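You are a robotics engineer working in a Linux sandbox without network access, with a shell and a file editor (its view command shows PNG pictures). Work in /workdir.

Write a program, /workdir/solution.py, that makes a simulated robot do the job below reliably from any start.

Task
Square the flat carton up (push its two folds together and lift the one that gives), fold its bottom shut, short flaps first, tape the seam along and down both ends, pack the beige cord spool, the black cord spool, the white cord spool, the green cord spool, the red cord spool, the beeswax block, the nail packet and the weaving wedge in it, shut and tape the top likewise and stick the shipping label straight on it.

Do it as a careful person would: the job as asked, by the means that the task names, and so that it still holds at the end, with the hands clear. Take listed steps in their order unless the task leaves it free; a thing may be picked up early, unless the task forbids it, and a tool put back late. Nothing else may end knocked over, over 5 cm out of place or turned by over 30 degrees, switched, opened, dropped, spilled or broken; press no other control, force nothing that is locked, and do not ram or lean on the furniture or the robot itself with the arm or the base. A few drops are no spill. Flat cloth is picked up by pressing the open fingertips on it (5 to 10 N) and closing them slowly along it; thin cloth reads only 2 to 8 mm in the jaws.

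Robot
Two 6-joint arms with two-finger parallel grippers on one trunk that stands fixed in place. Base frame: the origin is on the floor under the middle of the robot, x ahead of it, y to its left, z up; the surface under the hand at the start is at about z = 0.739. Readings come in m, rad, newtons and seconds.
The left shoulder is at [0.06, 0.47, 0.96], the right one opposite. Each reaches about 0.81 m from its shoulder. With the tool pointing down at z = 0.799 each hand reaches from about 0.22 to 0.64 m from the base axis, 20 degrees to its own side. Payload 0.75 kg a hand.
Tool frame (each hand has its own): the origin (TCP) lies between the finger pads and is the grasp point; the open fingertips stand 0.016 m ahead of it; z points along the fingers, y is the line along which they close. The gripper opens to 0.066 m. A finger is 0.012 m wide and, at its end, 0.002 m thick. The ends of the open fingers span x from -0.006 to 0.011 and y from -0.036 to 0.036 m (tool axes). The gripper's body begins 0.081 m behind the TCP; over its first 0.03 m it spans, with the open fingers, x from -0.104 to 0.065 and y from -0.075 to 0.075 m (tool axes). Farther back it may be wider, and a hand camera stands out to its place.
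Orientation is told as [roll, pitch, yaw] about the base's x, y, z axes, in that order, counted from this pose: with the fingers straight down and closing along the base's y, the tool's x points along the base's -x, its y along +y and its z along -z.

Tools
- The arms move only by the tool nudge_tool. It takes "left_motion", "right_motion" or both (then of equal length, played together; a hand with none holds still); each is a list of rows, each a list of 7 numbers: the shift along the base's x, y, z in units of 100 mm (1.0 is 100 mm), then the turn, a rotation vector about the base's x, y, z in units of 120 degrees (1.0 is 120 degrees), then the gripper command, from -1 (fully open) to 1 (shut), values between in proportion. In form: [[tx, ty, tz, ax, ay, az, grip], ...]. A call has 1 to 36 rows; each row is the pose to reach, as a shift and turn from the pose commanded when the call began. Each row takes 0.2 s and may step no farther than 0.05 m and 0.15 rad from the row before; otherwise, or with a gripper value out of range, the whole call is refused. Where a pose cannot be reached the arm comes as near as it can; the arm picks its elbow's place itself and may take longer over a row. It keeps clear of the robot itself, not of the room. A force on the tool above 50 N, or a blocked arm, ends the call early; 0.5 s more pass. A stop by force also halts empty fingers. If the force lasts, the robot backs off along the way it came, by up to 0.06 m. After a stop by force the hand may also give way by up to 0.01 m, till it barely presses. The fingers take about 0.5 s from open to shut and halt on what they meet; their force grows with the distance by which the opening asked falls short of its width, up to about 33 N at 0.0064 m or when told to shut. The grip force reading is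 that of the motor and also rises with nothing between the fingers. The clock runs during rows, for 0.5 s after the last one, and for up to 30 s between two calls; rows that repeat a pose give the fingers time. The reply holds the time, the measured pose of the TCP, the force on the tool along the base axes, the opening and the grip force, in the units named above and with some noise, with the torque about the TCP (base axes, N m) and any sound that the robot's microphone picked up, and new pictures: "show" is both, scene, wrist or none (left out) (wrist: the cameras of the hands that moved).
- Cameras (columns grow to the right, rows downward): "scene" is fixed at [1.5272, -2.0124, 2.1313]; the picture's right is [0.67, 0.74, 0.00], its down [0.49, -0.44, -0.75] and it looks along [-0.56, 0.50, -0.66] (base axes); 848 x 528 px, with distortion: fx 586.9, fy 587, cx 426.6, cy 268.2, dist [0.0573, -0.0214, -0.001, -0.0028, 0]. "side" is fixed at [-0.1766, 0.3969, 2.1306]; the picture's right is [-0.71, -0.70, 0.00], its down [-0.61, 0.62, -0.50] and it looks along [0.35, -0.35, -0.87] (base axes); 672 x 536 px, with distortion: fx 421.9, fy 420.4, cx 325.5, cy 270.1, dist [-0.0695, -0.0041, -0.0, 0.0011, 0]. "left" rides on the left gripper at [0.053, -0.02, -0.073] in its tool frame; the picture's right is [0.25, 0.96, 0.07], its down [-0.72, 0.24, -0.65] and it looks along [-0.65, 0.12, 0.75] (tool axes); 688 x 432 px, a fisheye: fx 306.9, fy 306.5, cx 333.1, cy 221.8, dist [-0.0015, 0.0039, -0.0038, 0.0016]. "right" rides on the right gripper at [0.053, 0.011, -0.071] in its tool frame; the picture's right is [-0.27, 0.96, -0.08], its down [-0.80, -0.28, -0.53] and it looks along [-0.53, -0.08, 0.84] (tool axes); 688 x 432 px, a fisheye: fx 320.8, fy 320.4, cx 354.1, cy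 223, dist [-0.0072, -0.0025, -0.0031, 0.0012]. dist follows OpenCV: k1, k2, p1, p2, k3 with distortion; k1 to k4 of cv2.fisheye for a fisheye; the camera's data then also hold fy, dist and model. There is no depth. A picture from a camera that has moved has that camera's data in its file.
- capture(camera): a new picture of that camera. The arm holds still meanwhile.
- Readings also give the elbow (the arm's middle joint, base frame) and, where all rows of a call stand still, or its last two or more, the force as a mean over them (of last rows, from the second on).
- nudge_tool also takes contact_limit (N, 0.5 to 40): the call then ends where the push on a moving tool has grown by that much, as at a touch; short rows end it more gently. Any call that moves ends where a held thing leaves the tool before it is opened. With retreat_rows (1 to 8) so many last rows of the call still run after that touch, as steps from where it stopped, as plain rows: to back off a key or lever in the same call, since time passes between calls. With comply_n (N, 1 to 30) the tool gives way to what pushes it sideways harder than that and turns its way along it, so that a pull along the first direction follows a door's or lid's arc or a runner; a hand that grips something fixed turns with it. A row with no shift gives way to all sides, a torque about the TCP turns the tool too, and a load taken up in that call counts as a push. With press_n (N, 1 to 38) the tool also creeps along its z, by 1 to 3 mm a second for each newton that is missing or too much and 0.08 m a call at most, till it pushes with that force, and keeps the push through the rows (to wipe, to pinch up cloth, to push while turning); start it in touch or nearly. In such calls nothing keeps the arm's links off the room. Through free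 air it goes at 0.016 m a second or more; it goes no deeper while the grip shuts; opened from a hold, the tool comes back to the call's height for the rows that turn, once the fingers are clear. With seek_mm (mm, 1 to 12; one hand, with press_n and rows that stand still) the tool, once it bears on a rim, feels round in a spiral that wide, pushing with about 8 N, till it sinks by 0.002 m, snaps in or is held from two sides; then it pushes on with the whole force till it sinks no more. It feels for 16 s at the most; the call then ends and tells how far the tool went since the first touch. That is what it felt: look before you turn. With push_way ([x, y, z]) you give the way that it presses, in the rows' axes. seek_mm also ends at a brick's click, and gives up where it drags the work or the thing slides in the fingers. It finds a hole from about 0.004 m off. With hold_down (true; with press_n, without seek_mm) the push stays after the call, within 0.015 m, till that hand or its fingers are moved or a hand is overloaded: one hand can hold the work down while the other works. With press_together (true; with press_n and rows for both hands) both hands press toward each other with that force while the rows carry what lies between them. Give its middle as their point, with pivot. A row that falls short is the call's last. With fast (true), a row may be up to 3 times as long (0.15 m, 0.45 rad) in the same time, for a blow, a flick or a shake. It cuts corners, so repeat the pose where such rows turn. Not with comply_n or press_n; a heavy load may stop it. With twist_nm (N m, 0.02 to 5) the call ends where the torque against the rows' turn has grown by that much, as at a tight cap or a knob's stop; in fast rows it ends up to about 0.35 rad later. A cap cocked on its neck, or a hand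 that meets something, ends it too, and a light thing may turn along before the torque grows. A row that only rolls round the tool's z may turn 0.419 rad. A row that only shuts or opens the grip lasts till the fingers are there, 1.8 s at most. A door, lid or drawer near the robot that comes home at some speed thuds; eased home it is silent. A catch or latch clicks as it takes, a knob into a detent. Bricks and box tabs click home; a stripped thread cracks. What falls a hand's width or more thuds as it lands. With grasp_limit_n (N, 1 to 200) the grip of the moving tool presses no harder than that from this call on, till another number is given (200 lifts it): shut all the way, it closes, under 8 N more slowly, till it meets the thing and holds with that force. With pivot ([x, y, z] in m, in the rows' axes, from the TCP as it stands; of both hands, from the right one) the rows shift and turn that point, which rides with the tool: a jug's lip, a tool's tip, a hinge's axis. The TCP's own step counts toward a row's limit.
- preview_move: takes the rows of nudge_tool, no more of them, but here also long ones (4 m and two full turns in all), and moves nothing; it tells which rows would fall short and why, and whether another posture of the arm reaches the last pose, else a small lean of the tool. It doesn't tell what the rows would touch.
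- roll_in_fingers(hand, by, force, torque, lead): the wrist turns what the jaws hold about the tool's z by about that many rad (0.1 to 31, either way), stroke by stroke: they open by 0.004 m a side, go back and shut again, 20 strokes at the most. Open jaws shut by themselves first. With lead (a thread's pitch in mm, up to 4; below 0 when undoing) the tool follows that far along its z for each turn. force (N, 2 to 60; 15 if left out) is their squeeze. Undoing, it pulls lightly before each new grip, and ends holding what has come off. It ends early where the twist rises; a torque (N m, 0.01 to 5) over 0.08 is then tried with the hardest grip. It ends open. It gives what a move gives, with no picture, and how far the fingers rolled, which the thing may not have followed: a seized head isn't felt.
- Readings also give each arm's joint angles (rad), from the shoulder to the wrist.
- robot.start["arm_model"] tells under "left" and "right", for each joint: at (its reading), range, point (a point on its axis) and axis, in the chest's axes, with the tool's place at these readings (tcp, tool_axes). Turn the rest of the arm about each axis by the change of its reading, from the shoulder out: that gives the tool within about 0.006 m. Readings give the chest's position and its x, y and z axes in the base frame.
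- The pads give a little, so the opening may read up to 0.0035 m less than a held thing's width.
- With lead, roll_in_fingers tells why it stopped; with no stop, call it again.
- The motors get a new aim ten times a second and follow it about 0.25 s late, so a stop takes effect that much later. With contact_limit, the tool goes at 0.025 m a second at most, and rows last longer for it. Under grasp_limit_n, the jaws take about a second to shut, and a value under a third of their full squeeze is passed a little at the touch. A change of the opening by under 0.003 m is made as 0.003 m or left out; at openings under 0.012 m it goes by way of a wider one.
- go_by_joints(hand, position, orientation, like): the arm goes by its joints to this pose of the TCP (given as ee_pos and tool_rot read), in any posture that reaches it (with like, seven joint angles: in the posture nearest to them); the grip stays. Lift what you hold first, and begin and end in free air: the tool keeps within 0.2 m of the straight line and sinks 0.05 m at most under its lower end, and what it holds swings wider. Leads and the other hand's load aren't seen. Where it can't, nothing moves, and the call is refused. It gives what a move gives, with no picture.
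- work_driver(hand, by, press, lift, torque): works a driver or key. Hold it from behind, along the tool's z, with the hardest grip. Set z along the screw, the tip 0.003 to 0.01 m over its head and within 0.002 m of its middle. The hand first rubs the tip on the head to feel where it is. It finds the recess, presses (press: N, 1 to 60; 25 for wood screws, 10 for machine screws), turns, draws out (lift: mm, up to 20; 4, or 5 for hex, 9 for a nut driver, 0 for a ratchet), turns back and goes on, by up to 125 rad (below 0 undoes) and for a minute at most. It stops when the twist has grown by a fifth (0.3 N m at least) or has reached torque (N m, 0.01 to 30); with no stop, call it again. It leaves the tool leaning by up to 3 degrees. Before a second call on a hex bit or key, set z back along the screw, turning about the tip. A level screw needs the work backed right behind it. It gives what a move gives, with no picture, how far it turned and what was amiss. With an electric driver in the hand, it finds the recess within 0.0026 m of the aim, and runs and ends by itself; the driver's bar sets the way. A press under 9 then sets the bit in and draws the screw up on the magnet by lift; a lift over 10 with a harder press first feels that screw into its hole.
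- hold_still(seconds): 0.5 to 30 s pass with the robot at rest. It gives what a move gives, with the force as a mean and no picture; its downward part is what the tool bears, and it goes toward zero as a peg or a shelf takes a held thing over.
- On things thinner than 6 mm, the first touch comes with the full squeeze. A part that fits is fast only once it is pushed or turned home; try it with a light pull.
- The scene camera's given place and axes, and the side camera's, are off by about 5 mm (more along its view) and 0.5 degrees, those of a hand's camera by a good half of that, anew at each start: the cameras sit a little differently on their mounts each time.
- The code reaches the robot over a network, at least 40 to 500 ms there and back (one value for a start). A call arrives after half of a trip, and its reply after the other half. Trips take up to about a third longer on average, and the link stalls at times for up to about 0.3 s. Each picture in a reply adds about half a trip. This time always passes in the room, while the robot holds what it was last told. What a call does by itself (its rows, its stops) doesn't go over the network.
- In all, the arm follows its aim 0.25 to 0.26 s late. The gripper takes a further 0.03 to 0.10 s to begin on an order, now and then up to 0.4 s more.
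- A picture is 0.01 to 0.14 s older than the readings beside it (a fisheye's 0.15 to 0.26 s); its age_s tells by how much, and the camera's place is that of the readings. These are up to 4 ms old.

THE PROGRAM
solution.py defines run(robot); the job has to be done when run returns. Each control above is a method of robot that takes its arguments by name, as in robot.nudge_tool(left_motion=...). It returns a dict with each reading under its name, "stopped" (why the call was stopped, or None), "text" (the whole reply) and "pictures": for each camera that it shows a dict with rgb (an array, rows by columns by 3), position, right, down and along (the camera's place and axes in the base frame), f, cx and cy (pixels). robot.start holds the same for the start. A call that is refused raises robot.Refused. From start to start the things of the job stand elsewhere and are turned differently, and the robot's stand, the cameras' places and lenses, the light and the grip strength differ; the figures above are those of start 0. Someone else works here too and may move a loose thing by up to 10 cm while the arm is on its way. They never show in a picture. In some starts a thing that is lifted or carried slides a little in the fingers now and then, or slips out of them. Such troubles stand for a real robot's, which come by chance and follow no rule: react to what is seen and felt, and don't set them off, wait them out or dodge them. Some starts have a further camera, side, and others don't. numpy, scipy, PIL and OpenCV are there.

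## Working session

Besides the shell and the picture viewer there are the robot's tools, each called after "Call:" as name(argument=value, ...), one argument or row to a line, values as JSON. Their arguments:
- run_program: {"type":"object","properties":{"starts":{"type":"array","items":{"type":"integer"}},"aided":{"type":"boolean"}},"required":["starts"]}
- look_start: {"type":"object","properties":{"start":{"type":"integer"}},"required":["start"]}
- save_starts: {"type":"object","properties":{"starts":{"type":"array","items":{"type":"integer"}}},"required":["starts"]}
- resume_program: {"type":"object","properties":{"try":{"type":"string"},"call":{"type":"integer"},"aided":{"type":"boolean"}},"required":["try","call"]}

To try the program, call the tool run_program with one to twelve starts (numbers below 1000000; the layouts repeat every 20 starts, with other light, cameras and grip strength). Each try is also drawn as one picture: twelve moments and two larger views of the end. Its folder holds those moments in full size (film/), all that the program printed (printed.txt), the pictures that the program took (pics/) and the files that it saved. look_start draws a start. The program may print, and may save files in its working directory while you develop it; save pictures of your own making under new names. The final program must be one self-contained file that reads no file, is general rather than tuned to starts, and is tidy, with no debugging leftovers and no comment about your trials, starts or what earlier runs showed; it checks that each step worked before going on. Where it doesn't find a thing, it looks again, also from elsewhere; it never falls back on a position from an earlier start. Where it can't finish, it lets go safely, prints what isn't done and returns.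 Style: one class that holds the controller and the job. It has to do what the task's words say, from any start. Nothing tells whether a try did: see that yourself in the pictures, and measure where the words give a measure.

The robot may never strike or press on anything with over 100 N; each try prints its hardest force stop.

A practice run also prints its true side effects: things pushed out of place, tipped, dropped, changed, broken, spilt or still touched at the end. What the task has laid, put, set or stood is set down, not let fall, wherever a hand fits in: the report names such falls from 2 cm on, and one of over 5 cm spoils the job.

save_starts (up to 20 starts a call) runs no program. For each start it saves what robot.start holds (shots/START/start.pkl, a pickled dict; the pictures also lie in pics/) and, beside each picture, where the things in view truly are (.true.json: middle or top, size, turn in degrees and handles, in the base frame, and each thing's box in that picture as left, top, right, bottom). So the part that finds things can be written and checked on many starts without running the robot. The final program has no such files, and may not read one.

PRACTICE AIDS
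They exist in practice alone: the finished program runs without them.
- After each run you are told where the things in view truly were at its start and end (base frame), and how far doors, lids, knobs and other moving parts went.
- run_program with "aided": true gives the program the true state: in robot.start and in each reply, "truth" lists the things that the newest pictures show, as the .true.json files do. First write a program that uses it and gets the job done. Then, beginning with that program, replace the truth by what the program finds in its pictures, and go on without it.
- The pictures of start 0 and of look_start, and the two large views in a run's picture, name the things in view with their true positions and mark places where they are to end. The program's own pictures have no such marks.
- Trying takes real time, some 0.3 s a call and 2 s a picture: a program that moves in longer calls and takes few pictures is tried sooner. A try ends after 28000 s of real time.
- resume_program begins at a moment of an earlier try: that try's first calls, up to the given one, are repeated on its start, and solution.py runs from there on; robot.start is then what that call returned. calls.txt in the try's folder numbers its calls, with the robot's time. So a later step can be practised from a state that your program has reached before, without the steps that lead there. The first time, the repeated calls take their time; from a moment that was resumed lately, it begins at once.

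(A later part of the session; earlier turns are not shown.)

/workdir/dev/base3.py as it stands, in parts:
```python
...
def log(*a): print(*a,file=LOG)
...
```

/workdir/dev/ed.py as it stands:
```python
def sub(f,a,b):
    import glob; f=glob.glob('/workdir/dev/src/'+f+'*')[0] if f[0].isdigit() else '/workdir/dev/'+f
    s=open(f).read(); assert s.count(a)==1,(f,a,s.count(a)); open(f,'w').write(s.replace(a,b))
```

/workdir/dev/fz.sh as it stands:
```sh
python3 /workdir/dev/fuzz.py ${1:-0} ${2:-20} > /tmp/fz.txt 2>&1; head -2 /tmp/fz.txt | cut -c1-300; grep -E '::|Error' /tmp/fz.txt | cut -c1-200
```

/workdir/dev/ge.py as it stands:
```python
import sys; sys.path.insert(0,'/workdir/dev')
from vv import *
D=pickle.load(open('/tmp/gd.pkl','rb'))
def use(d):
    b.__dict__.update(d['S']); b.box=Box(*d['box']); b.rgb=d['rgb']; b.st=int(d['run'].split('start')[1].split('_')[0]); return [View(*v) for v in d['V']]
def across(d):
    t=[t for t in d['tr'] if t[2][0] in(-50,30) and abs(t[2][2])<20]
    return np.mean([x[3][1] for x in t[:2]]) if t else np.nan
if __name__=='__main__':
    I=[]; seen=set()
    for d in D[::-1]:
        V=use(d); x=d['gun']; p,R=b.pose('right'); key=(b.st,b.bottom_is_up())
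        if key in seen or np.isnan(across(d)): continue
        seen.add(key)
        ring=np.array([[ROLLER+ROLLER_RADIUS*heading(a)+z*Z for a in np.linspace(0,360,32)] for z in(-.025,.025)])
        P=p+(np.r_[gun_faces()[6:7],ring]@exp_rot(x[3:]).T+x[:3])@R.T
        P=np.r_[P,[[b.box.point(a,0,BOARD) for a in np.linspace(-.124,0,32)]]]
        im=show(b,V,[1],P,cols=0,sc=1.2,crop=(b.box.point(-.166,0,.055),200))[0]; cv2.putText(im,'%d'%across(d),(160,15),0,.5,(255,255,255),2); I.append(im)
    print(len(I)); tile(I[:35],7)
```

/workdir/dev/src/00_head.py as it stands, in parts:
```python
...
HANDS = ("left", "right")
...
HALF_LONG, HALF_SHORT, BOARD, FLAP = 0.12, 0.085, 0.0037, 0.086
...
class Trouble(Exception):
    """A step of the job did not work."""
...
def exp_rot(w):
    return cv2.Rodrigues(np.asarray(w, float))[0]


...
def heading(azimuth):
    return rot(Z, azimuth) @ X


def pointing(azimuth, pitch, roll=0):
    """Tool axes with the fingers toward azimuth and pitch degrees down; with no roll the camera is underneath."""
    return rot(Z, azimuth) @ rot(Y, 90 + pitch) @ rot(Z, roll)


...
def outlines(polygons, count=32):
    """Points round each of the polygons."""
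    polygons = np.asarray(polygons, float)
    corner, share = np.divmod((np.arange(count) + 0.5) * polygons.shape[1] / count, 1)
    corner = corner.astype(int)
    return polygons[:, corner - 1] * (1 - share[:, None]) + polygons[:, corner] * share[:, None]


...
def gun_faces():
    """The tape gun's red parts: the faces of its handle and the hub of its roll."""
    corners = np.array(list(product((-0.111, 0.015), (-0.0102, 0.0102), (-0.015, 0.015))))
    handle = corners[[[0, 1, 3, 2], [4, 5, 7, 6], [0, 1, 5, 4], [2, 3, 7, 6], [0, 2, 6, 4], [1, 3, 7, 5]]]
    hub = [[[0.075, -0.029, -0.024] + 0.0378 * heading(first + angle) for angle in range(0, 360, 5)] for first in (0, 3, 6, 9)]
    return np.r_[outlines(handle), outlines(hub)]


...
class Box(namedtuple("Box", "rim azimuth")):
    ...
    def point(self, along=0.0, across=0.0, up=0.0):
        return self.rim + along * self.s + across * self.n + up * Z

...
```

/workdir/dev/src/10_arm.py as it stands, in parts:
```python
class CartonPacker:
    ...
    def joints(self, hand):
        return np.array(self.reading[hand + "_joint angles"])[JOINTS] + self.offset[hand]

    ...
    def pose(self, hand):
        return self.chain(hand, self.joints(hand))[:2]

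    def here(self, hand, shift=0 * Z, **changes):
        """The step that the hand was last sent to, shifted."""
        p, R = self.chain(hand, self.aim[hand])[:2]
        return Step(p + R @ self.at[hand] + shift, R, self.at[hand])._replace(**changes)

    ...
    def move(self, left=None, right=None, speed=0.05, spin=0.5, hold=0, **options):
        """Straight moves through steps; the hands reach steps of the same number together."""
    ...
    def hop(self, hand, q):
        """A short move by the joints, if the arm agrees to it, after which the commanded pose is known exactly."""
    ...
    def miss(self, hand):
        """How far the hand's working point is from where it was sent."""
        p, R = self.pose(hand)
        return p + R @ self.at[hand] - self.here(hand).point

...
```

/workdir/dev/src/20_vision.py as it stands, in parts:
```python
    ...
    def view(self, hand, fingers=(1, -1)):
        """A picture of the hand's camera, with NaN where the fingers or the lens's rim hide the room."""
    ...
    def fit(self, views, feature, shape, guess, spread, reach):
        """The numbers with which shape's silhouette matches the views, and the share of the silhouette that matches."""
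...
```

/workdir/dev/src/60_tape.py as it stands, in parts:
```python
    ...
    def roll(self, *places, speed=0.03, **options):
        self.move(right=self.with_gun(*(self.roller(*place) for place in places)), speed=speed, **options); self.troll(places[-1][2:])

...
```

```bash
cd /workdir && cat dev/ed.py && python3 - <<'E'
import sys; sys.path.insert(0,'/workdir/dev')
from ed import sub
sub('00','''ROLLER, ROLLER_RADIUS = np.array([0.183, 0.0375, 0]), 0.012
TAPE_START, SEATING_TURN = (-0.166, 0.04, -25), -16
''','''ROLLER, ROLLER_RADIUS = np.array([0.183, 0.0375, 0]), 0.012
ROLL, ROLL_RADIUS, HUB_RADIUS, HALF_TAPE = np.array([0.075, -0.029, 0]), 0.056, 0.0378, 0.024
TAPE_START, SEATING_TURN, ROLLER_DRIFT = (-0.166, 0.04, -25), -16, 0.004
''')
sub('00','''    hub = [[[0.075, -0.029, -0.024] + 0.0378 * heading(first + angle) for angle in range(0, 360, 5)] for first in (0, 3, 6, 9)]
    return np.r_[outlines(handle), outlines(hub)]
''','''    hub = [[ROLL - HALF_TAPE * Z + HUB_RADIUS * heading(first + angle) for angle in range(0, 360, 5)] for first in (0, 3, 6, 9)]
    return np.r_[outlines(handle), outlines(hub)]


def tape_faces():
    """The tape gun's brown parts: the tape round its roller and its roll."""
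    return outlines([[centre + radius * heading(angle + turn) + side * HALF_TAPE * Z for turn, side in ((0, -1), (0, 1), (30, 1), (30, -1))]
                     for centre, radius in ((ROLLER, ROLLER_RADIUS), (ROLL, ROLL_RADIUS)) for angle in range(0, 360, 30)])
''')
sub('60','''    def gun_sits_well(self):
        """Measure how the gun sits in the fingers."""
        views = [self.view("right", fingers=()), self.view("left")]
        p, R = self.pose("right")
        self.gun, match = max((self.fit(views, redness, lambda x: p + (gun_faces() @ exp_rot(x[3:]).T + x[:3]) @ R.T,
''','''    def held_gun(self, faces, x):
        p, R = self.pose("right")
        return p + (faces @ exp_rot(x[3:]).T + x[:3]) @ R.T

    def gun_sits_well(self):
        """Measure how the gun sits in the fingers."""
        views = [self.view("right", fingers=()), self.view("left")]
        self.gun, match = max((self.fit(views, redness, partial(self.held_gun, gun_faces()),
''')
sub('60','''    def take_gun(self, then):''','''    def sight_roller(self):
        """Measure where the roller is across the seam, along which the left hand's camera looks."""
        self.gun, match = self.fit([self.view("left")], warmth, partial(self.held_gun, tape_faces()), self.gun,
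                                   [0.001, 0.001, 0.002, 0.01, 0.06, 0.01], 20); log('sight', np.degrees(self.gun[3:]).round(), round(match, 2))
        if match < 0.3:
            raise Trouble("the tape gun's roller is not to be seen")

    def take_gun(self, then):''')
sub('60','box.point(along, 0, BOARD + up), pointing(box.azimuth - 90, 0, -lean)','box.point(along, -ROLLER_DRIFT, BOARD + up), pointing(box.azimuth - 90, 0, -lean)')
sub('60','''        self.taping = True
''','''        self.sight_roller()
        self.taping = True
''')
sub('80','''        for hand in HANDS:
            self.hop(hand, self.joints(hand))
        if self.held''','''        with suppress(Trouble):
            self.move(**{hand: self.here(hand, self.miss(hand)) for hand in HANDS})
        for hand in HANDS:
            self.hop(hand, self.joints(hand))
        if self.held''')
E
cat dev/src/30_open.py dev/src/40_flaps.py
```

```text
def sub(f,a,b):
    import glob; f=glob.glob('/workdir/dev/src/'+f+'*')[0] if f[0].isdigit() else '/workdir/dev/'+f
    s=open(f).read(); assert s.count(a)==1,(f,a,s.count(a)); open(f,'w').write(s.replace(a,b))
    # ------------------------------------------------------------------ squaring the carton up

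    def on_folds(self, left, right, yaw, tilts, force=0.0):
        """Both hands' shut fingertips on two points, leaning outward and pushing toward each other."""
        push = force * unit(right - left)
        return (Step(left, pointing(yaw - 90, 90 - tilts[0], 90), gap=0, push=push),
                Step(right, pointing(yaw + 90, 90 - tilts[1], 90), gap=0, push=-push))

    def beside_folds(self, flat, out=0.0, up=0.0):
        """The hands at the two folds of the flat carton, `out` from them."""
        middle, v = flat[:3] + up * Z, heading(flat[3] + 90)
        return self.on_folds(middle + (0.122 + out) * v + 0.003 * Z, middle - (0.292 + out) * v + 0.003 * Z, flat[3], (26, 28))

    def make_room(self):
        """Slide the flat carton under two fingertips, if the hands gain room at its folds by it."""
        def room(flat):
            points = [hand_points(step) for step in self.beside_folds(flat, 0.012)]
            points += [self.lying_carton(*pose, 2).reshape(-1, 3) for pose in np.linspace(flat, self.flat, 3)[:2]]
            return min(clearance(np.concatenate(points), self.tools + [*self.goods.values()]), 0.006) - np.abs(flat - wish) @ [0.04, 0.02, 0, 1e-4]

        def on_top(flat, up, force=0.0):
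            return [Step(step.point, pointing(flat[3] - 45 * SIDE[hand], 68), gap=0.015, push=-force * Z)
                    for hand, step in zip(HANDS, self.beside_folds(flat, -0.09, up))]

        wish = np.array([0.4, 0.085, self.table, 0])
        goal = max((np.array([x, y, self.table, share * self.flat[3]]) for x in np.arange(0.37, 0.44, 0.015)
                    for y in np.arange(0.04, 0.13, 0.015) for share in (0, 0.5, 1)), key=room); log('room', goal, room(goal), room(self.flat))
        if room(goal) < room(self.flat) + 0.005:
            return
        down = [on_top(self.flat, 0.1), on_top(self.flat, 0.02)]
        slide = [on_top(flat, 0.011, 4) for flat in (self.flat, goal)]
        self.ready_both(down + slide)
        self.both(down, speed=0.12)
        self.both(slide, speed=0.03); self.dbg()
        self.both([on_top(goal, 0.018)], speed=0.003); self.dbg()
        self.both([on_top(goal, 0.15)], speed=0.15)
        self.flat = goal
        self.find_flat()

    def find_flat(self):
        """Find the lying carton, and the angle to which it is open."""
        views = [view for hand in HANDS for view in self.look(hand, CARTON_LOOKS[5:6])]
        for opening, doubt in ((2, 0), (15, 15), (45, 20), (85, 20)):
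            found, match = self.fit(views, warmth, lambda x: self.lying_carton(*x), [*self.flat, opening], [0.1, 0.1, 0, 20, doubt], 60); log('flat', found, round(match, 2))
            if match > 0.65:
                self.flat, self.opening = found[:4], max(found[4], 2)
                return
        raise Trouble("the lying carton is not to be seen")

    def opened(self, angle, force=0.0, share=0.0, lift=(0, 0), out=0.0):
        """The hands at the folds of the opening carton, which has slid a share of the way to its place."""
        start = self.flat[:3] - 0.292 * heading(self.flat[3] + 90)
        yaw, under = (1 - share) * self.flat[3], start + share * ([*TUBE_PLACE, self.table] - start)
        wall, v = 2 * HALF_SHORT * heading(angle), heading(yaw + 90)
        under = under + (1 - share) * (0.17 - 0.17 * np.cos(np.radians(self.opening))) * v
        steps = self.on_folds(under + (0.242 + wall[0]) * v + (0.0017 + 0.004 * share + lift[0]) * Z, under + (0.0019 + wall[1] + lift[1]) * Z,
                              yaw, (np.interp(angle, [60, 90], [26, 41]), np.interp(angle, [30, 90], [28, 18])), force)
        return [self.about_waist(hand, step, out) for hand, step in zip(HANDS, steps)]

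    def crack_open(self):
        """Push the folds together, at the very height of their hinges, and lift the right one."""
        self.both([[step._replace(push=-3 * Z) for step in self.beside_folds(self.flat, 0.012, up)] for up in (0.012, -0.003)], speed=0.02, hold=1); self.dbg()
        lift = np.array([self.miss(hand)[2] for hand in HANDS]) + 0.001 * np.sin(self.failures * np.array([1, 2]))
        self.both([self.beside_folds(self.flat, 0.012, 0.014), self.opened(2, lift=lift + 0.006, out=1.2), self.opened(2, lift=lift, out=1.2)]); self.dbg()
        for hand in HANDS:
            self.level(hand)
        self.dbg(); self.both([self.opened(2, lift=lift, out=-1)], speed=0.015, hold=1); self.dbg()
        for force in (10, 22):
            self.both([self.opened(2, force, lift=lift)]); self.dbg()
            if not 0.4 < self.span() < 0.42:
                self.both([self.opened(2, lift=lift + 0.004, out=1.2)])
                raise Trouble("a fingertip slid off the carton's fold")
        shut = self.span()
        self.both([self.opened(*state, lift=lift) for state in ((6, 22), (10, 22), (14, 20), (20, 16), (30, 9))], speed=0.02); self.dbg(); log('span', shut, self.span())
        if not 0.008 < shut - self.span() < 0.03:
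            self.both([self.opened(2, 7, lift=lift + 0.002), self.opened(2, lift=lift + 0.004, out=1.2)])
            raise Trouble("the carton did not open")
        self.trim = {hand: np.zeros(6) for hand in HANDS}
        return lift

    def open_up(self):
        """Raise the walls between the fingertips, while the carton slides to its place."""
        for _ in range(2):
            if self.opening < 25:
                self.make_room()
        angle = self.opening
        down = [self.opened(angle, lift=(up, up), out=1.8) for up in (0.1, 0.02)]
        for k, hand in enumerate(HANDS):
            self.ready(hand, [pair[k] for pair in down], [-SIDE[hand]])
        self.both(down, speed=0.12)
        if angle < 5:
            lift = self.crack_open()
        else:
            self.move(left=[self.beside_folds(self.flat, 0.012, up)[0]._replace(push=-3 * Z) for up in (0.012, -0.003)], speed=0.02, hold=1)
            lift = np.array([self.miss("left")[2], 0])
            self.both([self.opened(angle, lift=lift + up, out=1.8) for up in (0.012, 0)])
            self.level("left")
            self.both([self.opened(x, 280 / (x + 10), lift=lift) for x in (angle, max(angle, 30))], speed=0.02)
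        angles = np.linspace(max(angle, 30), 85, 7)[1:]
        self.both([self.opened(x, 140 / x, share, lift) for x, share in zip(angles, (0.3, 0.6, 0.85, 1, 1, 1))], speed=0.04); self.dbg()

    def overbend(self):
        """Bend the walls past square for a while, so that they stay square; the left tip creeps inward to stay in its fold."""
        def bent(angle, out):
            corner = np.array([*TUBE_PLACE, self.table])
            return self.on_folds(corner + 0.005 * Z + out * Y + 0.242 * rot(X, angle - 90) @ Y, corner + 0.1727 * Z, 0,
                                 (np.interp(angle, [90, 120], [42, 60]), np.interp(angle, [90, 130], [18, 45])), 1)

        self.flat, self.opening = np.array([TUBE_PLACE[0], TUBE_PLACE[1] + HALF_LONG, self.table, 0]), 90
        self.both([*map(bent, (95, 102, 110, 120, 130, 138), np.linspace(0.011, 0.005, 6))], speed=0.04); self.dbg()
        if norm(self.miss("left")) > 0.028:
            self.move(left=self.here("left", self.miss("left") + 0.03 * Y))
            raise Trouble("the left fingertip lost the carton's fold")
        self.robot.hold_still(seconds=20)
        self.both([*map(bent, range(130, 89, -10), np.linspace(0.004, 0, 5))], speed=0.04); self.dbg()
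        self.move(left=[self.here("left", shift) for shift in ([0, 0.02, 0.003], [0, 0.06, 0.12])],
                  right=[self.here("right", shift) for shift in ([0, 0, 0.012], [0, -0.05, 0.04])], speed=0.08); self.dbg()

    def square_up(self):
        if self.box:
            with suppress(Trouble):
                return self.find_box()
        if self.failures:
            self.find_flat()
            self.box = None
        if self.opening < 70:
            self.open_up()
            self.overbend()
            self.find_flat()
        if self.opening < 70:
            raise Trouble("the carton does not stay square")
        self.stand_up()
        self.find_box()

    def span(self):
        left, right = (self.here(h).point + self.miss(h) for h in HANDS)
        return norm(left - right)

    def stand_up(self):
        """Clamp the lying tube by its end walls and stand it bottom up."""
        def held(centre, roll, share, force=7.0, out=0.0):
            yaw = self.flat[3] + share * (box.azimuth - 90 - self.flat[3])
            return self.clamp(centre + rot(Z, yaw) @ rot(Y, roll) @ [-0.02, 0, 0.035], 90 + yaw, 90 - roll, force, out, 90)

        box = Box(np.array([*FOLDING_PLACE[0], self.table + WALL + FLAP]), FOLDING_PLACE[1])
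        middle, goal = self.flat[:3] + 0.088 * Z, box.point(up=-WALL / 2 - 0.001)
        before = [held(middle + up * Z, 0, 0, 0, out) for up, out in ((0.04, 0.08), (0, 0.04))]
        press = [held(middle, 0, 0, force) for force in (0, 7)]
        turn = [held(middle + 0.032 * Z, 5, 0), held(middle + 0.082 * Z, 30, 0.2), held(goal + 0.045 * Z, 60, 0.7),
                held(goal + 0.015 * Z, 90, 1), held(goal, 90, 1)]
        after = [held(goal + up * Z, 90, 1, 0, out) for up, out in ((0, 0), (0, 0.03), (0.15, 0.06))]
        self.ready_both(before + press + turn + after)
        self.both(before[1:], speed=0.08)
        self.squeeze(press); self.dbg()
        self.both(turn, spin=0.35); self.dbg()
        self.box, self.flaps = box, np.zeros(2)
        self.both(after, speed=0.08); self.dbg()
    # ------------------------------------------------------------------ folding the flaps

    def fold(self):
        self.bring(*FOLDING_PLACE)
        self.fold_long_flaps(self.fold_short_flaps() if self.flaps.max() < 30 else None)
        self.find_box()
        if self.flaps.min() < 38:
            raise Trouble("the flaps do not stay folded")

    def fold_short_flaps(self):
        """Fold both short flaps together and hold them under the left hand; gives that hand's way out."""
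        def plug(point):
            return Step(point, rot(s, 8) @ rot(n, -20) @ tool_axes(-Z, -s), fingertip(-1), OPEN)

        def backstop(point):
            return Step(point, rot(n, 33) @ tool_axes(-Z, s), fingertip(1), OPEN)

        def sweep(hand_at, side, angles, radii, force):
            return [hand_at(box.on_flap(side, angle, np.interp(angle, angles, radii)))
                    ._replace(push=-np.interp(angle, [0, 20, 70, 100], [0, force, force, 0]) * rot(np.cross(side, Z), angle) @ side)
                    for angle in range(0, 101, 10)]

        box, s, n = self.box, self.box.s, self.box.n
        left = [plug(box.on_flap(s, 0, 0.15, 0.044)), plug(box.on_flap(s, 0, 0.058, 0.024)),
                *sweep(plug, s, [50, 100], [0.058, 0.07], 2), plug(box.point(0.016, 0.005, -0.032))]
        right = [backstop(box.on_flap(-s, 0, 0.125, 0.045)), backstop(box.on_flap(-s, 0, 0.06, 0.024)),
                 *sweep(backstop, -s, [30, 90], [0.06, 0.052], 3)]
        leave = [plug(box.point(*place)) for place in ((0.024, 0.008, -0.005), (0.032, 0.012, 0.055), (0.07, 0.03, 0.125))]
        away = [backstop(box.point(-0.1, 0, 0.025)), backstop(box.point(-0.14, 0, 0.13))]
        self.ready("left", left + leave)
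        self.ready("right", right + away)
        self.move(left=left[1], right=right[1], speed=0.1)
        self.move(left=left[2:7], right=right[2:7], speed=0.04); self.dbg()
        self.move(left=left[7:], right=right[7:], speed=0.04); self.dbg()
        self.move(right=away, speed=0.1)
        self.find_box(["right"])
        if norm(self.box.rim - box.rim) > 0.025:
            self.move(left=leave, speed=0.06)
            raise Trouble("the carton slid away from under the hands")
        return leave

    def fold_long_flaps(self, leave):
        """Press the long flaps down by their edges, one after the other, for long enough to crease them."""
        def near(angle, force=0.0, up=0.0, back=0.0):
            R = pointing(box.azimuth - 55, np.interp(angle, [0, 45, 90], [8, 20, 32]))
            return Step(box.on_flap(-box.n, angle, FLAP) - 0.075 * box.s + up * Z, R, np.array([0.0125, 0, back - 0.007]), 0, -force * Z)

        def far(angle, force=0.0, up=0.0):
            R = pointing(box.azimuth - 120, np.interp(angle, [0, 45, 90], [28, 24, 32]))
            return Step(box.on_flap(box.n, angle, FLAP) + 0.035 * box.s + up * Z, R, np.array([0.0135, 0, -0.01]), 0,
                        -force * (Z + 0.3 * (angle < 45) * box.n))

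        def begin(edge, start, end):
            return [edge(start, up=0.04), edge(start, up=0.008)] + [edge(angle, 4) for angle in np.linspace(start, end, 6)]

        box, starts = self.box, np.where(self.flaps > 12, np.minimum(self.flaps, 50), 0)
        first = begin(near, starts[0], 42)
        rest = [near(angle, 4) for angle in (50, 60, 70, 80, 86)] + [near(86, 8)]
        release = [near(angle) for angle in (80, 65, 55)] + [near(55, 0, 0.01, 0.04), near(55, 0, 0.06, 0.08)]
        self.ready("right", first + rest + release)
        self.move(right=first[1:], speed=0.025); self.dbg()
        if leave:
            self.move(left=leave, speed=0.06); self.dbg()
        if self.miss("right")[2] > 0.011:
            raise Trouble("the long flap does not fold over the short ones")
        self.move(right=rest, speed=0.04); self.dbg()
        self.robot.hold_still(seconds=5)

        first = begin(far, starts[1], 50)
        rest = [far(angle, 5) for angle in (60, 70, 80, 86)]
        back = [far(angle) for angle in (80, 70, 60, 52)] + [far(48, up=0.06)]
        self.ready("left", first + rest + back)
        self.move(left=first[1:], speed=0.04); self.dbg()
        self.move(right=release, speed=0.04); self.dbg()
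        self.move(left=rest, speed=0.04); self.dbg()
        self.robot.hold_still(seconds=10); self.dbg()
        self.move(left=back, speed=0.04); self.dbg()
```

```bash
cd /workdir && cat dev/src/70_pack.py dev/src/75_label.py; cat dev/final.py; cat dev/fuzz.py
```

```text
    # ------------------------------------------------------------------ packing

    def grasp_steps(self, good, lean):
        """The way to a good that leaves the hand most room, with the jaws level and leaning about as they will in the carton."""
        gap, others = GRASPS[good.kind].gap, [x for x in self.obstacles()[2:] if x is not good]
        choices = []
        for turn, cant, tilt in product(range(0, 360, 15 if good.kind in ROUND else 180), range(-32, 33, 4), range(-32, 33, 8)):
            R = rot(Z, good.azimuth + turn) @ rot(X, cant) @ rot(Y, tilt) @ DOWN
            height = max(GRASPS[good.kind].height, 0.004 - hand_points(Step(0 * Z, R, PAD, gap))[:, 2].min())
            steps = [Step(good.foot + (height + up) * Z, R, PAD, gap) for up in (0.1, 0.045, 0)]
            angles = [self.solve("left", step.point - R @ PAD, R, 1) for step in steps]
            if all(q is not None and q[1] < 1.13 and q[2] > 0.6 and q[4] > 0.3 and abs(q[5]) < 2.8 for q in angles):
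                room = min(clearance(hand_points(steps[-1]), others), 0.012)
                choices.append((room - 0.0007 * abs(cant) - 0.0003 * abs(tilt - 0.8 * lean) - 0.001 * abs(angles[0][5]), steps))
        if not choices:
            raise Trouble(f"the {good.kind} is out of reach")
        return max(choices, key=lambda choice: choice[0])[1]

    def draw_nearer(self, name):
        """Slide a good that the jaws reach only askew to a free place nearer to the shoulder."""
        good = self.goods.pop(name)
        inward = 0.08 * unit((self.shoulder["left"] - good.foot) * [1, 1, 0])
        shift = max((rot(Z, turn) @ inward for turn in (0, 25, -25, 50, -50)),
                    key=lambda way: min(clearance(good.foot + way[None], self.obstacles()[2:]), 0.055)); log('DRAW', shift)
        self.move(left=self.here("left", shift + 0.004 * Z))
        self.grip("left", GRASPS[good.kind].gap)
        self.move(left=self.here("left", 0.1 * Z), speed=0.1)
        self.goods[name] = good._replace(foot=good.foot + shift)

    def pick(self, name):
        """Lift a good; gives its width and how high above its foot it is held."""
        good = self.goods[name]
        if good.match < 0.4:
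            raise Trouble(f"the {name} is not to be seen")
        grasp = self.grasp_steps(good, SLOTS[name][3])
        self.ready("left", grasp)
        self.move(left=grasp[1], speed=0.1)
        seen, = self.spot([self.view("left")], good.kind, good.foot[:2, None] + [-0.02, 0.02]); log(name, good.foot, round(good.match, 2), seen.foot - good.foot, round(seen.match, 2))
        if seen.match < 0.4 or norm(seen.foot - good.foot) > 0.012:
            if not self.failures:
                raise Trouble(f"the {name} is not where it was")
            seen = good
        self.move(left=[step._replace(point=step.point + 0.7 * (seen.foot - good.foot)) for step in grasp[1:]])
        width = self.grip("left", 0, hold=6, grasp_limit_n=GRASPS[good.kind].squeeze); log('width', width)
        if not 0.7 < width / LOOKS[good.kind].width < 1.28:
            raise Trouble(f"the fingers missed the {name}")
        if abs(grasp[2].R[2, 1]) > 0.1 and norm((good.foot - self.shoulder["left"])[:2]) > 0.55:
            self.draw_nearer(name)
            return self.pick(name)
        self.held = name, [step._replace(gap=None) for step in (grasp[0], self.here("left"))]
        self.move(left=self.held[1][0], speed=0.08, hold=2)
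        if self.reading["left_finger_gap"] < 0.7 * width:
            raise Trouble(f"the {name} did not come up")
        return width, grasp[2].point[2] - good.foot[2]

    def put_back(self):
        """Set the held good down where it was taken; one that slipped out over the carton is in it."""
        (name, way_down), self.held = self.held, None
        hand = self.here("left")
        if self.grip("left", 0) > 0.5 * LOOKS[kind_of(name)].width:
            self.move(left=self.here("left", -0.1 * hand.R[:, 2]))
            self.ready("left", way_down)
            self.move(left=way_down[1])
        elif np.all(np.abs((hand.point - self.box.rim) @ rot(Z, self.box.azimuth))[:2] < [HALF_LONG, HALF_SHORT]):
            self.packed.append(name)
            self.move(left=self.over_slot(name))

    def slot(self, name, height, share=1.0):
        """The hand over a good's place, leaning so that its body stays midway between the flaps."""
        box, (along, across, _, lean) = self.box, SLOTS[name]
        R = rot(box.s, -590 * across * share / np.cos(np.radians(0.8 * lean))) @ rot(box.n, lean * share) @ tool_axes(-Z, box.n)
        return Step(box.point(along * share, across * share, height - box.rim[2]), R, PAD)

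    def over_slot(self, name):
        return self.slot(name, self.box.rim[2] + FLAP + 0.06, 0.6)

    def pack(self, name):
        if name in self.packed:
            return
        if not self.goods:
            self.bring(*PACKING_PLACE)
            self.goods = self.find_goods(self.look("left", GOODS_LOOKS))
        self.park("right")
        look, (_, across, bearer, _) = LOOKS[kind_of(name)], SLOTS[name]
        width, height = self.pick(name)
        floor = self.table + BOARD + (LOOKS[kind_of(bearer)].height if bearer else 0) + HINGE_STEP
        above = self.over_slot(name)
        down = [self.slot(name, floor + height + 4 * abs(across) * look.width + up) for up in (0.1, 0.02, 0)]
        between = above._replace(point=self.box.point(0.17, 0.03, FLAP + 0.07))
        self.ready("left", [between, above] + down)
        self.move(left=[above, down[0]], speed=0.12)
        self.move(left=down[1], speed=0.06)
        try:
            self.move(left=down[2]._replace(push=-2 * Z), speed=0.03, hold=1); self.dbg()
        except Trouble:  # a good that settles in the fingers as it lands ends the move
            self.hop("left", self.joints("left")); log('SETTLED')
        if self.reading["left_finger_gap"] < 0.5 * width:
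            raise Trouble(f"the {name} slipped out of the fingers")
        self.held = None
        self.grip("left", min(OPEN, width + 0.012))
        self.packed.append(name)
        del self.goods[name]
        self.move(left=self.slot(name, down[2].point[2] + 0.028, 0.78)); self.dbg()
        self.move(left=above, speed=0.12); self.inbox()
        self.move(left=between, speed=0.12)

    # ------------------------------------------------------------------ labelling

    def flat_label(self, x):
        corners = np.array([[1, 1, 0], [-1, 1, 0], [-1, -1, 0], [1, -1, 0]]) * LOOKS["label"][:3] / 2
        return outlines([corners @ rot(Z, x[3]).T + x[:3]], 48)

    def take_label(self, then):
        """Pinch the end of the label that stands out over the feeder, as flatly as the hand's room allows, and peel it off."""
        views = self.look("right", TOOL_LOOKS[1:])
        self.tools = self.find_tools(views)
        guess = [*self.tools[0].foot + LOOKS["label"].height * Z, self.tools[0].azimuth]
        place, match = self.fit(views, whiteness, self.flat_label, guess, [0.01, 0.01, 0.003, 10], 15); log('label', place, place - guess, match)
        if match < 0.4:
            raise Trouble("the label is not to be seen on its feeder")

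        def pinch(pitch, back, up, gap=0.0):
            return Step(place[:3] - (0.041 + back) * heading(place[3]) + up * Z, pointing(place[3], pitch, 90), gap=gap)

        def room(pitch):
            return min(0.008, *(clearance(hand_points(pinch(pitch, back, 0, 0.026)), self.tools[1::2]) for back in (0, 0.035)))

        pitch = max(range(22, 39, 4), key=room); log('pitch', pitch, room(pitch))
        take = [pinch(pitch, back, up, 0.026) for back, up in ((0.05, 0.08), (0.035, 0.002), (0, 0))]
        peel = [pinch(pitch, back, up) for back, up in ((0.01, 0.005), (0.04, 0.05), (0.04, 0.15))]
        self.ready("right", take + peel + then)
        self.move(right=take[1])
        self.move(right=take[2], speed=0.03)
        log(self.grip("right", 0, hold=5, grasp_limit_n=200))
        self.move(right=peel[:2], speed=0.03); self.tlabel()
        self.move(right=[peel[2], then[0]], speed=0.1)

    def label_is_on(self):
        views = [view for hand in HANDS for view in self.look(hand, BOX_LOOKS[:1])]
        guess = [*self.box.point(0, LABEL_ACROSS, BOARD), self.box.azimuth]
        found, match = self.fit(views, whiteness, self.flat_label, guess, [0.02, 0.02, 0.003, 10], 25); log('on', found - guess, match); self.tlabel(); self.dbg()
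        return match > 0.5

    def label(self):
        def lay(along, up, gap=0.0):
            return Step(self.box.point(along, LABEL_ACROSS, BOARD + up), pointing(self.box.azimuth, 30, 90), gap=gap)

        def press(along, up, force=0.0):
            return Step(self.box.point(along, LABEL_ACROSS, BOARD + up), pointing(self.box.azimuth + 180, 65), gap=0.04, push=-force * Z)

        def dab(*places):
            for along in places:
                self.move(left=[press(along, 0.012), press(along, 0, 6), press(along, 0, 6), press(along, 0.012)])

        self.bring(*TURNING_PLACE)
        if self.failures and self.label_is_on():
            return
        down = [lay(-0.045, 0.11), lay(-0.041, 0.04), lay(-0.041, 0.008)]
        self.take_label(down)
        self.move(right=down[1], speed=0.03)
        self.move(right=down[2], speed=0.02)
        self.ready("left", [press(0.04, 0.08), press(0, 0)])
        dab(0.04, 0.015)
        self.move(left=[press(-0.005, 0.012), press(-0.005, 0, 8)])
        self.move(right=[lay(-0.041, 0.01, 0.012), lay(-0.08, 0.01, 0.012)], speed=0.02)
        self.move(right=lay(-0.16, 0.08, 0.012), speed=0.1)
        dab(-0.005, -0.028, -0.048)
        self.move(left=press(0, 0.1), speed=0.1)
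        if not self.label_is_on():
            raise Trouble("the label is not on the carton")
# builds the self-contained solution.py from dev/src
import re,glob,ast
s=''.join(open(f).read().rstrip('\n')+'\n\n' for f in sorted(glob.glob('/workdir/dev/src/[0-8]*.py')))
s=s.replace('class CartonPacker:\n\n','class CartonPacker:\n')
s=re.sub(r'\n\n\n(    \S)',r'\n\n\1',s)
s=s.replace('log(self.grip("right", 0, hold=5, grasp_limit_n=200))','self.grip("right", 0, hold=5, grasp_limit_n=200)').replace('; self.view("right")\n','\n')
s=s.replace('  self.dbg(); ','  ')
s=re.sub(r'; (log\(|self\.(dbg|troll|inbox|tlabel)\().*','',s)
s=re.sub(r'\n +log\(.*','',s)
s=s.replace('self.note(trouble)','print(f"Trouble: {trouble}")')
s+='\ndef run(robot):\n    CartonPacker(robot).work()\n'
assert not re.search(r'(?<![\w.])log\(|dbg|troll|inbox|tlabel|\.note',s),[l for l in s.split('\n') if re.search(r'(?<![\w.])log\(|dbg|troll|inbox|tlabel|\.note',l)]
tree=ast.parse(s); names=[n.id for n in ast.walk(tree) if isinstance(n,ast.Name)]+[n.attr for n in ast.walk(tree) if isinstance(n,ast.Attribute)]
defs=[n.name for n in ast.walk(tree) if isinstance(n,(ast.FunctionDef,ast.alias))]
print('unused',[d for d in defs if d not in names and d not in('run','__init__','numpy')],[n for n in set(names) if n.isupper() and names.count(n)==1 and not hasattr(__import__('cv2'),n)],'lines',s.count('\n'),'longest',max(map(len,s.split('\n'))),'semicolons',len(re.findall(r'^[^"#\n]*;',s,re.M)))
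open('/workdir/solution.py','w').write(s)
# fuzz.py n : kinematic feasibility of all steps under random offsets and places
import sys,traceback; sys.path.insert(0,'/workdir/dev')
from sim import *
import sim
S.command=CartonPacker.command
def swing(b,h,q,pace=1): b.play({h:[(q,b.gap[h],0*Z,b.at[h])]})
S.swing=swing
def find_box(b,hands=HANDS):
    [b.look(h,BOX_LOOKS) for h in hands]; k=1 if b.fresh else .35; b.fresh=False
    b.box=Box(b.box.rim+k*np.r_[rng.uniform(-.015,.015,2),0],b.box.azimuth+k*rng.uniform(-7,7)); b.seen_at=b.reading['time']; b.flaps=flaps()
S.find_box=find_box; S.jit=1
def sits(b): b.gun=np.r_[rng.uniform(-.003,.008),0,rng.uniform(-.003,.01),rng.normal(0,.03),rng.uniform(-.16,.03),rng.normal(0,.03)]; return True
S.gun_sits_well=sits
verbose()
from collections import Counter; C=Counter()
for k in range(*map(int,sys.argv[1:])):
    rng=np.random.default_rng(k); st=[0,1,2,3,4,6,7,8,11,12][k%10]; b=make(st)
    b.offset={h:rng.normal(0,[.015,.008,.008,.05,.05,.05]) for h in HANDS}; b.joints=lambda h:b.aim[h]
    b.tools=[t._replace(foot=t.foot+np.r_[rng.normal(0,.008,2),0],azimuth=t.azimuth+rng.normal(0,3)) for t in b.tools]
    for name,step in b.steps()[1:]:
        b.fresh=True; b.next_flaps={'fold':np.array([86,46]*2),'tape':90,'stic':90}.get(name[:4],0)
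        try: step()
        except Trouble as e:
            f=[f for f in traceback.extract_tb(e.__traceback__) if f.name not in('move','line','nearest','both','ready','ready_both','posture','roll')][-1]
            C[name[:12],f.name,f.lineno,str(e)[:32]]+=1; print(k,b.aim['right'][3:].round(1),end=' '); b.gun=np.zeros(6)
            if not b.box: break
print(); src=''.join(open(f).read() for f in sorted(glob.glob('/workdir/dev/src/[0-8]*.py'))).split('\n')
for k,v in C.most_common(): print(v,*k,'::',src[k[2]-1].strip()[:90])
```

```bash
cd /workdir && python3 - <<'E'
import sys; sys.path.insert(0,'/workdir/dev')
from ed import sub
sub('80','''        with suppress(Trouble):
            self.move(**{hand: self.here(hand, self.miss(hand))''','''        with suppress(Trouble, self.robot.Refused):
            self.move(**{hand: self.here(hand, self.miss(hand))''')
E
grep -n "gun_sits_well" dev/sim.py; echo "S.sight_roller=lambda b:0" >> dev/sim.py; tail -5 dev/sim.py; cat dev/f19.py; sh dev/mk3.sh f19 0 | tail -3; sh dev/fz.sh
```

```text
30:    def gun_sits_well(b): return True
        try: return Mv(b,**k)
        except Trouble as e:
            h=str(e).split()[1]; s=k[h] if isinstance(k[h],list) else [k[h]]; show(b,h,[b.here(h)]+s,int(np.sign(b.aim[h][4]))); raise
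    S.posture=posture; S.move=move
S.sight_roller=lambda b:0
def exp(b):
    if not b.dry: b.go()
dry END 0
```

Call:
run_program(
  starts=[100,67,49,50],
  aided=true,
)

```text
start 100: the program ran to its end; ended at 2000 s after 828 calls; force stops 0; side effects: none; picture: runs/092_start100/film.png
truly, at the start (base frame, m): flat carton middle [0.435, 0.1, 0.741], turned -93.0 degrees; beige cord spool middle [0.423, 0.411, 0.761], turned -72.0 degrees; flat carton inside top [0.39, 0.102, 0.828], turned -93.0 degrees; black cord spool middle [0.318, 0.325, 0.761], turned -52.0 degrees; white cord spool middle [0.34, 0.416, 0.761], turned 34.0 degrees; green cord spool middle [0.618, 0.433, 0.761], turned 58.0 degrees; red cord spool middle [0.554, 0.403, 0.761], turned 98.0 degrees; beeswax block middle [0.501, 0.32, 0.751], turned -81.0 degrees; nail packet middle [0.411, 0.338, 0.755], turned -13.0 degrees; weaving wedge middle [0.619, 0.325, 0.749], turned -83.0 degrees; shipping label middle [0.565, -0.292, 0.814], turned -93.0 degrees; flat carton back bottom flap middle [0.332, -0.065, 0.751], turned to 0.0 degrees (shut 90.0, open 0.0); flat carton back wall middle [0.426, -0.07, 0.751], turned to 178.0 degrees (shut 90.0, open 0.0); flat carton front bottom flap middle [0.341, 0.105, 0.741], turned to 0.0 degrees (shut 90.0, open 0.0); flat carton left bottom flap middle [0.347, 0.14, 0.748], turned to 0.0 degrees (shut 90.0, open 0.0); flat carton left wall middle [0.436, 0.135, 0.748], turned to 2.0 degrees (shut 90.0, open 0.0)
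truly, at the end (base frame, m): beige cord spool middle [0.369, -0.113, 0.769], turned -25.0 degrees; flat carton inside top [0.397, -0.017, 0.747], turned -70.0 degrees; black cord spool middle [0.466, -0.069, 0.769], turned -115.0 degrees; white cord spool middle [0.321, 0.054, 0.769], turned -24.0 degrees; green cord spool middle [0.406, 0.083, 0.769], turned -87.0 degrees; red cord spool middle [0.445, 0.018, 0.767], turned 45.0 degrees; beeswax block middle [0.414, -0.053, 0.758], turned 102.0 degrees; nail packet middle [0.359, -0.025, 0.76], turned -68.0 degrees; weaving wedge middle [0.357, -0.033, 0.786], turned -67.0 degrees; shipping label middle [0.365, -0.041, 0.844], turned 21.0 degrees; flat carton back top flap middle [0.356, -0.033, 0.842], turned to 90.2 degrees (shut 90.0, open 0.0); flat carton left top flap middle [0.369, 0.056, 0.838], turned to 89.9 degrees (shut 90.0, open 0.0); flat carton right top flap middle [0.424, -0.091, 0.838], turned to 89.9 degrees (shut 90.0, open 0.0); flat carton left wall middle [0.354, 0.097, 0.791], turned to 89.7 degrees (shut 90.0, open 0.0); flat carton back wall middle [0.315, -0.048, 0.791], turned to 90.3 degrees (shut 90.0, open 0.0); flat carton front top flap middle [0.438, -0.002, 0.842], turned to 90.1 degrees (shut 90.0, open 0.0)
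truly, parts that move: flat carton back bottom flap turns from 90 (shut) to 0 (open) degrees: 0 at the start, 0 to 90.3 on the way, 90 at the end; flat carton back wall turns from 90 (shut) to 0 (open) degrees: 178 at the start, 45 to 178 on the way, 90.3 at the end; flat carton front bottom flap turns from 90 (shut) to 0 (open) degrees: 0 at the start, 0 to 90.3 on the way, 90 at the end; flat carton left bottom flap turns from 90 (shut) to 0 (open) degrees: 0 at the start, 0 to 100.2 on the way, 89.7 at the end; flat carton left wall turns from 90 (shut) to 0 (open) degrees: 2 at the start, 2 to 135 on the way, 89.7 at the end; flat carton right bottom flap turns from 90 (shut) to 0 (open) degrees: -0 at the start, -0 to 98.3 on the way, 89.7 at the end; flat carton back top flap turns from 90 (shut) to 0 (open) degrees: 0 at the start, -0.7 to 90.3 on the way, 90.2 at the end; flat carton front top flap turns from 90 (shut) to 0 (open) degrees: 0 at the start, -1.5 to 90.3 on the way, 90.1 at the end

start 67: the program ran to its end; ended at 1856 s after 725 calls; force stops 0; side effects: none; picture: runs/092_start67/film.png
truly, at the start (base frame, m): flat carton middle [0.447, 0.066, 0.745], turned -96.0 degrees; beige cord spool middle [0.379, 0.359, 0.765], turned -93.0 degrees; flat carton inside top [0.403, 0.071, 0.831], turned -96.0 degrees; black cord spool middle [0.476, 0.273, 0.765], turned -45.0 degrees; white cord spool middle [0.536, 0.366, 0.765], turned -4.0 degrees; green cord spool middle [0.334, 0.305, 0.765], turned 31.0 degrees; red cord spool middle [0.452, 0.343, 0.765], turned 115.0 degrees; beeswax block middle [0.568, 0.27, 0.754], turned -69.0 degrees; nail packet middle [0.666, 0.356, 0.757], turned -61.0 degrees;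 weaving wedge middle [0.636, 0.191, 0.753], turned -95.0 degrees; shipping label middle [0.557, -0.332, 0.818], turned -96.0 degrees; flat carton back bottom flap middle [0.336, -0.093, 0.755], turned to 0.0 degrees (shut 90.0, open 0.0); flat carton back wall middle [0.43, -0.103, 0.755], turned to 178.0 degrees (shut 90.0, open 0.0); flat carton right bottom flap middle [0.337, -0.129, 0.748], turned to -0.0 degrees (shut 90.0, open 0.0); flat carton front bottom flap middle [0.354, 0.076, 0.745], turned to 0.0 degrees (shut 90.0, open 0.0); flat carton left bottom flap middle [0.361, 0.11, 0.752], turned to 0.0 degrees (shut 90.0, open 0.0)
truly, at the end (base frame, m): beige cord spool middle [0.375, -0.105, 0.772], turned 151.0 degrees; flat carton inside top [0.385, -0.014, 0.751], turned -68.0 degrees; black cord spool middle [0.464, -0.073, 0.772], turned -48.0 degrees; white cord spool middle [0.311, 0.054, 0.772], turned -43.0 degrees; green cord spool middle [0.395, 0.086, 0.772], turned -46.0 degrees; red cord spool middle [0.434, 0.022, 0.77], turned 67.0 degrees; beeswax block middle [0.408, -0.05, 0.761], turned -71.0 degrees; nail packet middle [0.347, -0.026, 0.762], turned -70.0 degrees; weaving wedge middle [0.353, -0.036, 0.786], turned -67.0 degrees; shipping label middle [0.351, -0.032, 0.848], turned 22.0 degrees; flat carton back top flap middle [0.344, -0.032, 0.846], turned to 90.2 degrees (shut 90.0, open 0.0); flat carton left top flap middle [0.355, 0.058, 0.842], turned to 89.9 degrees (shut 90.0, open 0.0); flat carton right top flap middle [0.414, -0.088, 0.842], turned to 89.9 degrees (shut 90.0, open 0.0); flat carton left wall middle [0.339, 0.098, 0.795], turned to 89.7 degrees (shut 90.0, open 0.0); flat carton back wall middle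 [0.304, -0.048, 0.795], turned to 90.3 degrees (shut 90.0, open 0.0); flat carton front top flap middle [0.425, 0.002, 0.846], turned to 90.1 degrees (shut 90.0, open 0.0)
truly, parts that move: flat carton back bottom flap turns from 90 (shut) to 0 (open) degrees: 0 at the start, 0 to 90.3 on the way, 90.1 at the end; flat carton back wall turns from 90 (shut) to 0 (open) degrees: 178 at the start, 45 to 178 on the way, 90.3 at the end; flat carton right bottom flap turns from 90 (shut) to 0 (open) degrees: -0 at the start, -0 to 96.5 on the way, 89.7 at the end; flat carton front bottom flap turns from 90 (shut) to 0 (open) degrees: 0 at the start, 0 to 90.3 on the way, 90 at the end; flat carton left bottom flap turns from 90 (shut) to 0 (open) degrees: 0 at the start, 0 to 102 on the way, 89.7 at the end; flat carton left wall turns from 90 (shut) to 0 (open) degrees: 2 at the start, 2 to 135 on the way, 89.7 at the end; flat carton back top flap turns from 90 (shut) to 0 (open) degrees: 0 at the start, 0 to 90.3 on the way, 90.2 at the end; flat carton front top flap turns from 90 (shut) to 0 (open) degrees: 0 at the start, 0 to 90.3 on the way, 90.1 at the end

start 49: the program ran to its end; ended at 1902 s after 697 calls; force stops 0; side effects: none; picture: runs/092_start49/film.png
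truly, at the start (base frame, m): flat carton middle [0.422, 0.137, 0.739], turned -85.0 degrees; beige cord spool middle [0.469, 0.463, 0.76], turned -79.0 degrees; flat carton inside top [0.378, 0.133, 0.826], turned -85.0 degrees; black cord spool middle [0.366, 0.366, 0.76], turned -18.0 degrees; white cord spool middle [0.279, 0.354, 0.76], turned 28.0 degrees; green cord spool middle [0.259, 0.475, 0.76], turned 78.0 degrees; red cord spool middle [0.374, 0.445, 0.76], turned 101.0 degrees; beeswax block middle [0.48, 0.358, 0.75], turned -82.0 degrees; nail packet middle [0.577, 0.457, 0.754], turned -105.0 degrees; weaving wedge middle [0.544, 0.328, 0.748], turned -80.0 degrees; shipping label middle [0.602, -0.235, 0.813], turned -85.0 degrees; flat carton back bottom flap middle [0.342, -0.04, 0.749], turned to 0.0 degrees (shut 90.0, open 0.0); flat carton front bottom flap middle [0.329, 0.129, 0.739], turned to 0.0 degrees (shut 90.0, open 0.0); flat carton left bottom flap middle [0.33, 0.165, 0.746], turned to 0.0 degrees (shut 90.0, open 0.0); flat carton back wall middle [0.436, -0.032, 0.749], turned to 178.0 degrees (shut 90.0, open 0.0); flat carton left wall middle [0.42, 0.172, 0.746], turned to 2.0 degrees (shut 90.0, open 0.0)
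truly, at the end (base frame, m): beige cord spool middle [0.368, -0.105, 0.767], turned 177.0 degrees; flat carton inside top [0.39, -0.013, 0.745], turned -68.0 degrees; black cord spool middle [0.47, -0.065, 0.767], turned -105.0 degrees; white cord spool middle [0.312, 0.049, 0.767], turned -6.0 degrees; green cord spool middle [0.408, 0.086, 0.767], turned 1.0 degrees; red cord spool middle [0.432, 0.024, 0.766], turned 29.0 degrees; beeswax block middle [0.41, -0.04, 0.757], turned -71.0 degrees; nail packet middle [0.345, -0.03, 0.759], turned 114.0 degrees; weaving wedge middle [0.356, -0.033, 0.794], turned -67.0 degrees; shipping label middle [0.355, -0.034, 0.842], turned 22.0 degrees; flat carton left top flap middle [0.362, 0.059, 0.837], turned to 89.9 degrees (shut 90.0, open 0.0); flat carton back top flap middle [0.351, -0.032, 0.84], turned to 90.2 degrees (shut 90.0, open 0.0); flat carton right top flap middle [0.42, -0.087, 0.837], turned to 89.9 degrees (shut 90.0, open 0.0); flat carton left wall middle [0.345, 0.099, 0.79], turned to 89.0 degrees (shut 90.0, open 0.0); flat carton back wall middle [0.311, -0.048, 0.79], turned to 91.0 degrees (shut 90.0, open 0.0); flat carton front top flap middle [0.431, 0.003, 0.84], turned to 90.1 degrees (shut 90.0, open 0.0)
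truly, parts that move: flat carton back bottom flap turns from 90 (shut) to 0 (open) degrees: 0 at the start, 0 to 90.3 on the way, 90 at the end; flat carton front bottom flap turns from 90 (shut) to 0 (open) degrees: 0 at the start, 0 to 90.3 on the way, 90 at the end; flat carton left bottom flap turns from 90 (shut) to 0 (open) degrees: 0 at the start, 0 to 97.9 on the way, 89.7 at the end; flat carton back wall turns from 90 (shut) to 0 (open) degrees: 178 at the start, 45 to 178 on the way, 91 at the end; flat carton left wall turns from 90 (shut) to 0 (open) degrees: 2 at the start, 2 to 135 on the way, 89 at the end; flat carton right bottom flap turns from 90 (shut) to 0 (open) degrees: -0 at the start, -0 to 98.6 on the way, 89.7 at the end; flat carton back top flap turns from 90 (shut) to 0 (open) degrees: 0 at the start, 0 to 90.3 on the way, 90.2 at the end; flat carton front top flap turns from 90 (shut) to 0 (open) degrees: 0 at the start, -0.1 to 90.3 on the way, 90.1 at the end

start 50: the program ran to its end; ended at 1801 s after 699 calls; force stops 0; side effects: none; picture: runs/092_start50/film.png
truly, at the start (base frame, m): flat carton middle [0.421, 0.127, 0.74], turned -89.0 degrees; beige cord spool middle [0.479, 0.467, 0.761], turned -77.0 degrees; flat carton inside top [0.377, 0.126, 0.827], turned -89.0 degrees; black cord spool middle [0.396, 0.337, 0.761], turned -78.0 degrees; white cord spool middle [0.279, 0.426, 0.761], turned -5.0 degrees; green cord spool middle [0.381, 0.427, 0.761], turned 43.0 degrees; red cord spool middle [0.304, 0.358, 0.761], turned 94.0 degrees; beeswax block middle [0.501, 0.351, 0.75], turned -89.0 degrees; nail packet middle [0.592, 0.419, 0.753], turned -74.0 degrees; weaving wedge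 middle [0.57, 0.318, 0.749], turned -63.0 degrees; shipping label middle [0.576, -0.256, 0.814], turned -89.0 degrees; flat carton back bottom flap middle [0.33, -0.044, 0.75], turned to 0.0 degrees (shut 90.0, open 0.0); flat carton front bottom flap middle [0.328, 0.126, 0.74], turned to 0.0 degrees (shut 90.0, open 0.0); flat carton left bottom flap middle [0.331, 0.161, 0.747], turned to 0.0 degrees (shut 90.0, open 0.0); flat carton back wall middle [0.423, -0.043, 0.75], turned to 178.0 degrees (shut 90.0, open 0.0); flat carton left wall middle [0.421, 0.162, 0.747], turned to 2.0 degrees (shut 90.0, open 0.0)
truly, at the end (base frame, m): beige cord spool middle [0.363, -0.115, 0.769], turned -167.0 degrees; flat carton inside top [0.388, -0.02, 0.746], turned -69.0 degrees; black cord spool middle [0.467, -0.089, 0.769], turned -160.0 degrees; white cord spool middle [0.302, 0.047, 0.769], turned -1.0 degrees; green cord spool middle [0.392, 0.075, 0.769], turned -12.0 degrees; red cord spool middle [0.424, 0.019, 0.767], turned 62.0 degrees; beeswax block middle [0.409, -0.043, 0.756], turned 109.0 degrees; nail packet middle [0.35, -0.032, 0.76], turned -71.0 degrees; weaving wedge middle [0.353, -0.042, 0.786], turned -71.0 degrees; shipping label middle [0.353, -0.039, 0.844], turned 20.0 degrees; flat carton back top flap middle [0.348, -0.035, 0.842], turned to 90.2 degrees (shut 90.0, open 0.0); flat carton left top flap middle [0.36, 0.054, 0.838], turned to 89.9 degrees (shut 90.0, open 0.0); flat carton right top flap middle [0.416, -0.093, 0.838], turned to 89.9 degrees (shut 90.0, open 0.0); flat carton left wall middle [0.345, 0.094, 0.791], turned to 89.8 degrees (shut 90.0, open 0.0); flat carton back wall middle [0.307, -0.051, 0.791], turned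 to 90.2 degrees (shut 90.0, open 0.0); flat carton front top flap middle [0.429, -0.004, 0.842], turned to 90.2 degrees (shut 90.0, open 0.0)
truly, parts that move: flat carton back bottom flap turns from 90 (shut) to 0 (open) degrees: 0 at the start, 0 to 90.3 on the way, 90 at the end; flat carton front bottom flap turns from 90 (shut) to 0 (open) degrees: 0 at the start, 0 to 90.3 on the way, 90 at the end; flat carton left bottom flap turns from 90 (shut) to 0 (open) degrees: 0 at the start, 0 to 98.5 on the way, 89.7 at the end; flat carton back wall turns from 90 (shut) to 0 (open) degrees: 178 at the start, 45 to 178 on the way, 90.2 at the end; flat carton left wall turns from 90 (shut) to 0 (open) degrees: 2 at the start, 2 to 135 on the way, 89.8 at the end; flat carton right bottom flap turns from 90 (shut) to 0 (open) degrees: -0 at the start, -0 to 97.7 on the way, 89.7 at the end; flat carton back top flap turns from 90 (shut) to 0 (open) degrees: 0 at the start, 0 to 90.3 on the way, 90.2 at the end; flat carton front top flap turns from 90 (shut) to 0 (open) degrees: 0 at the start, 0 to 90.3 on the way, 90.2 at the end
```

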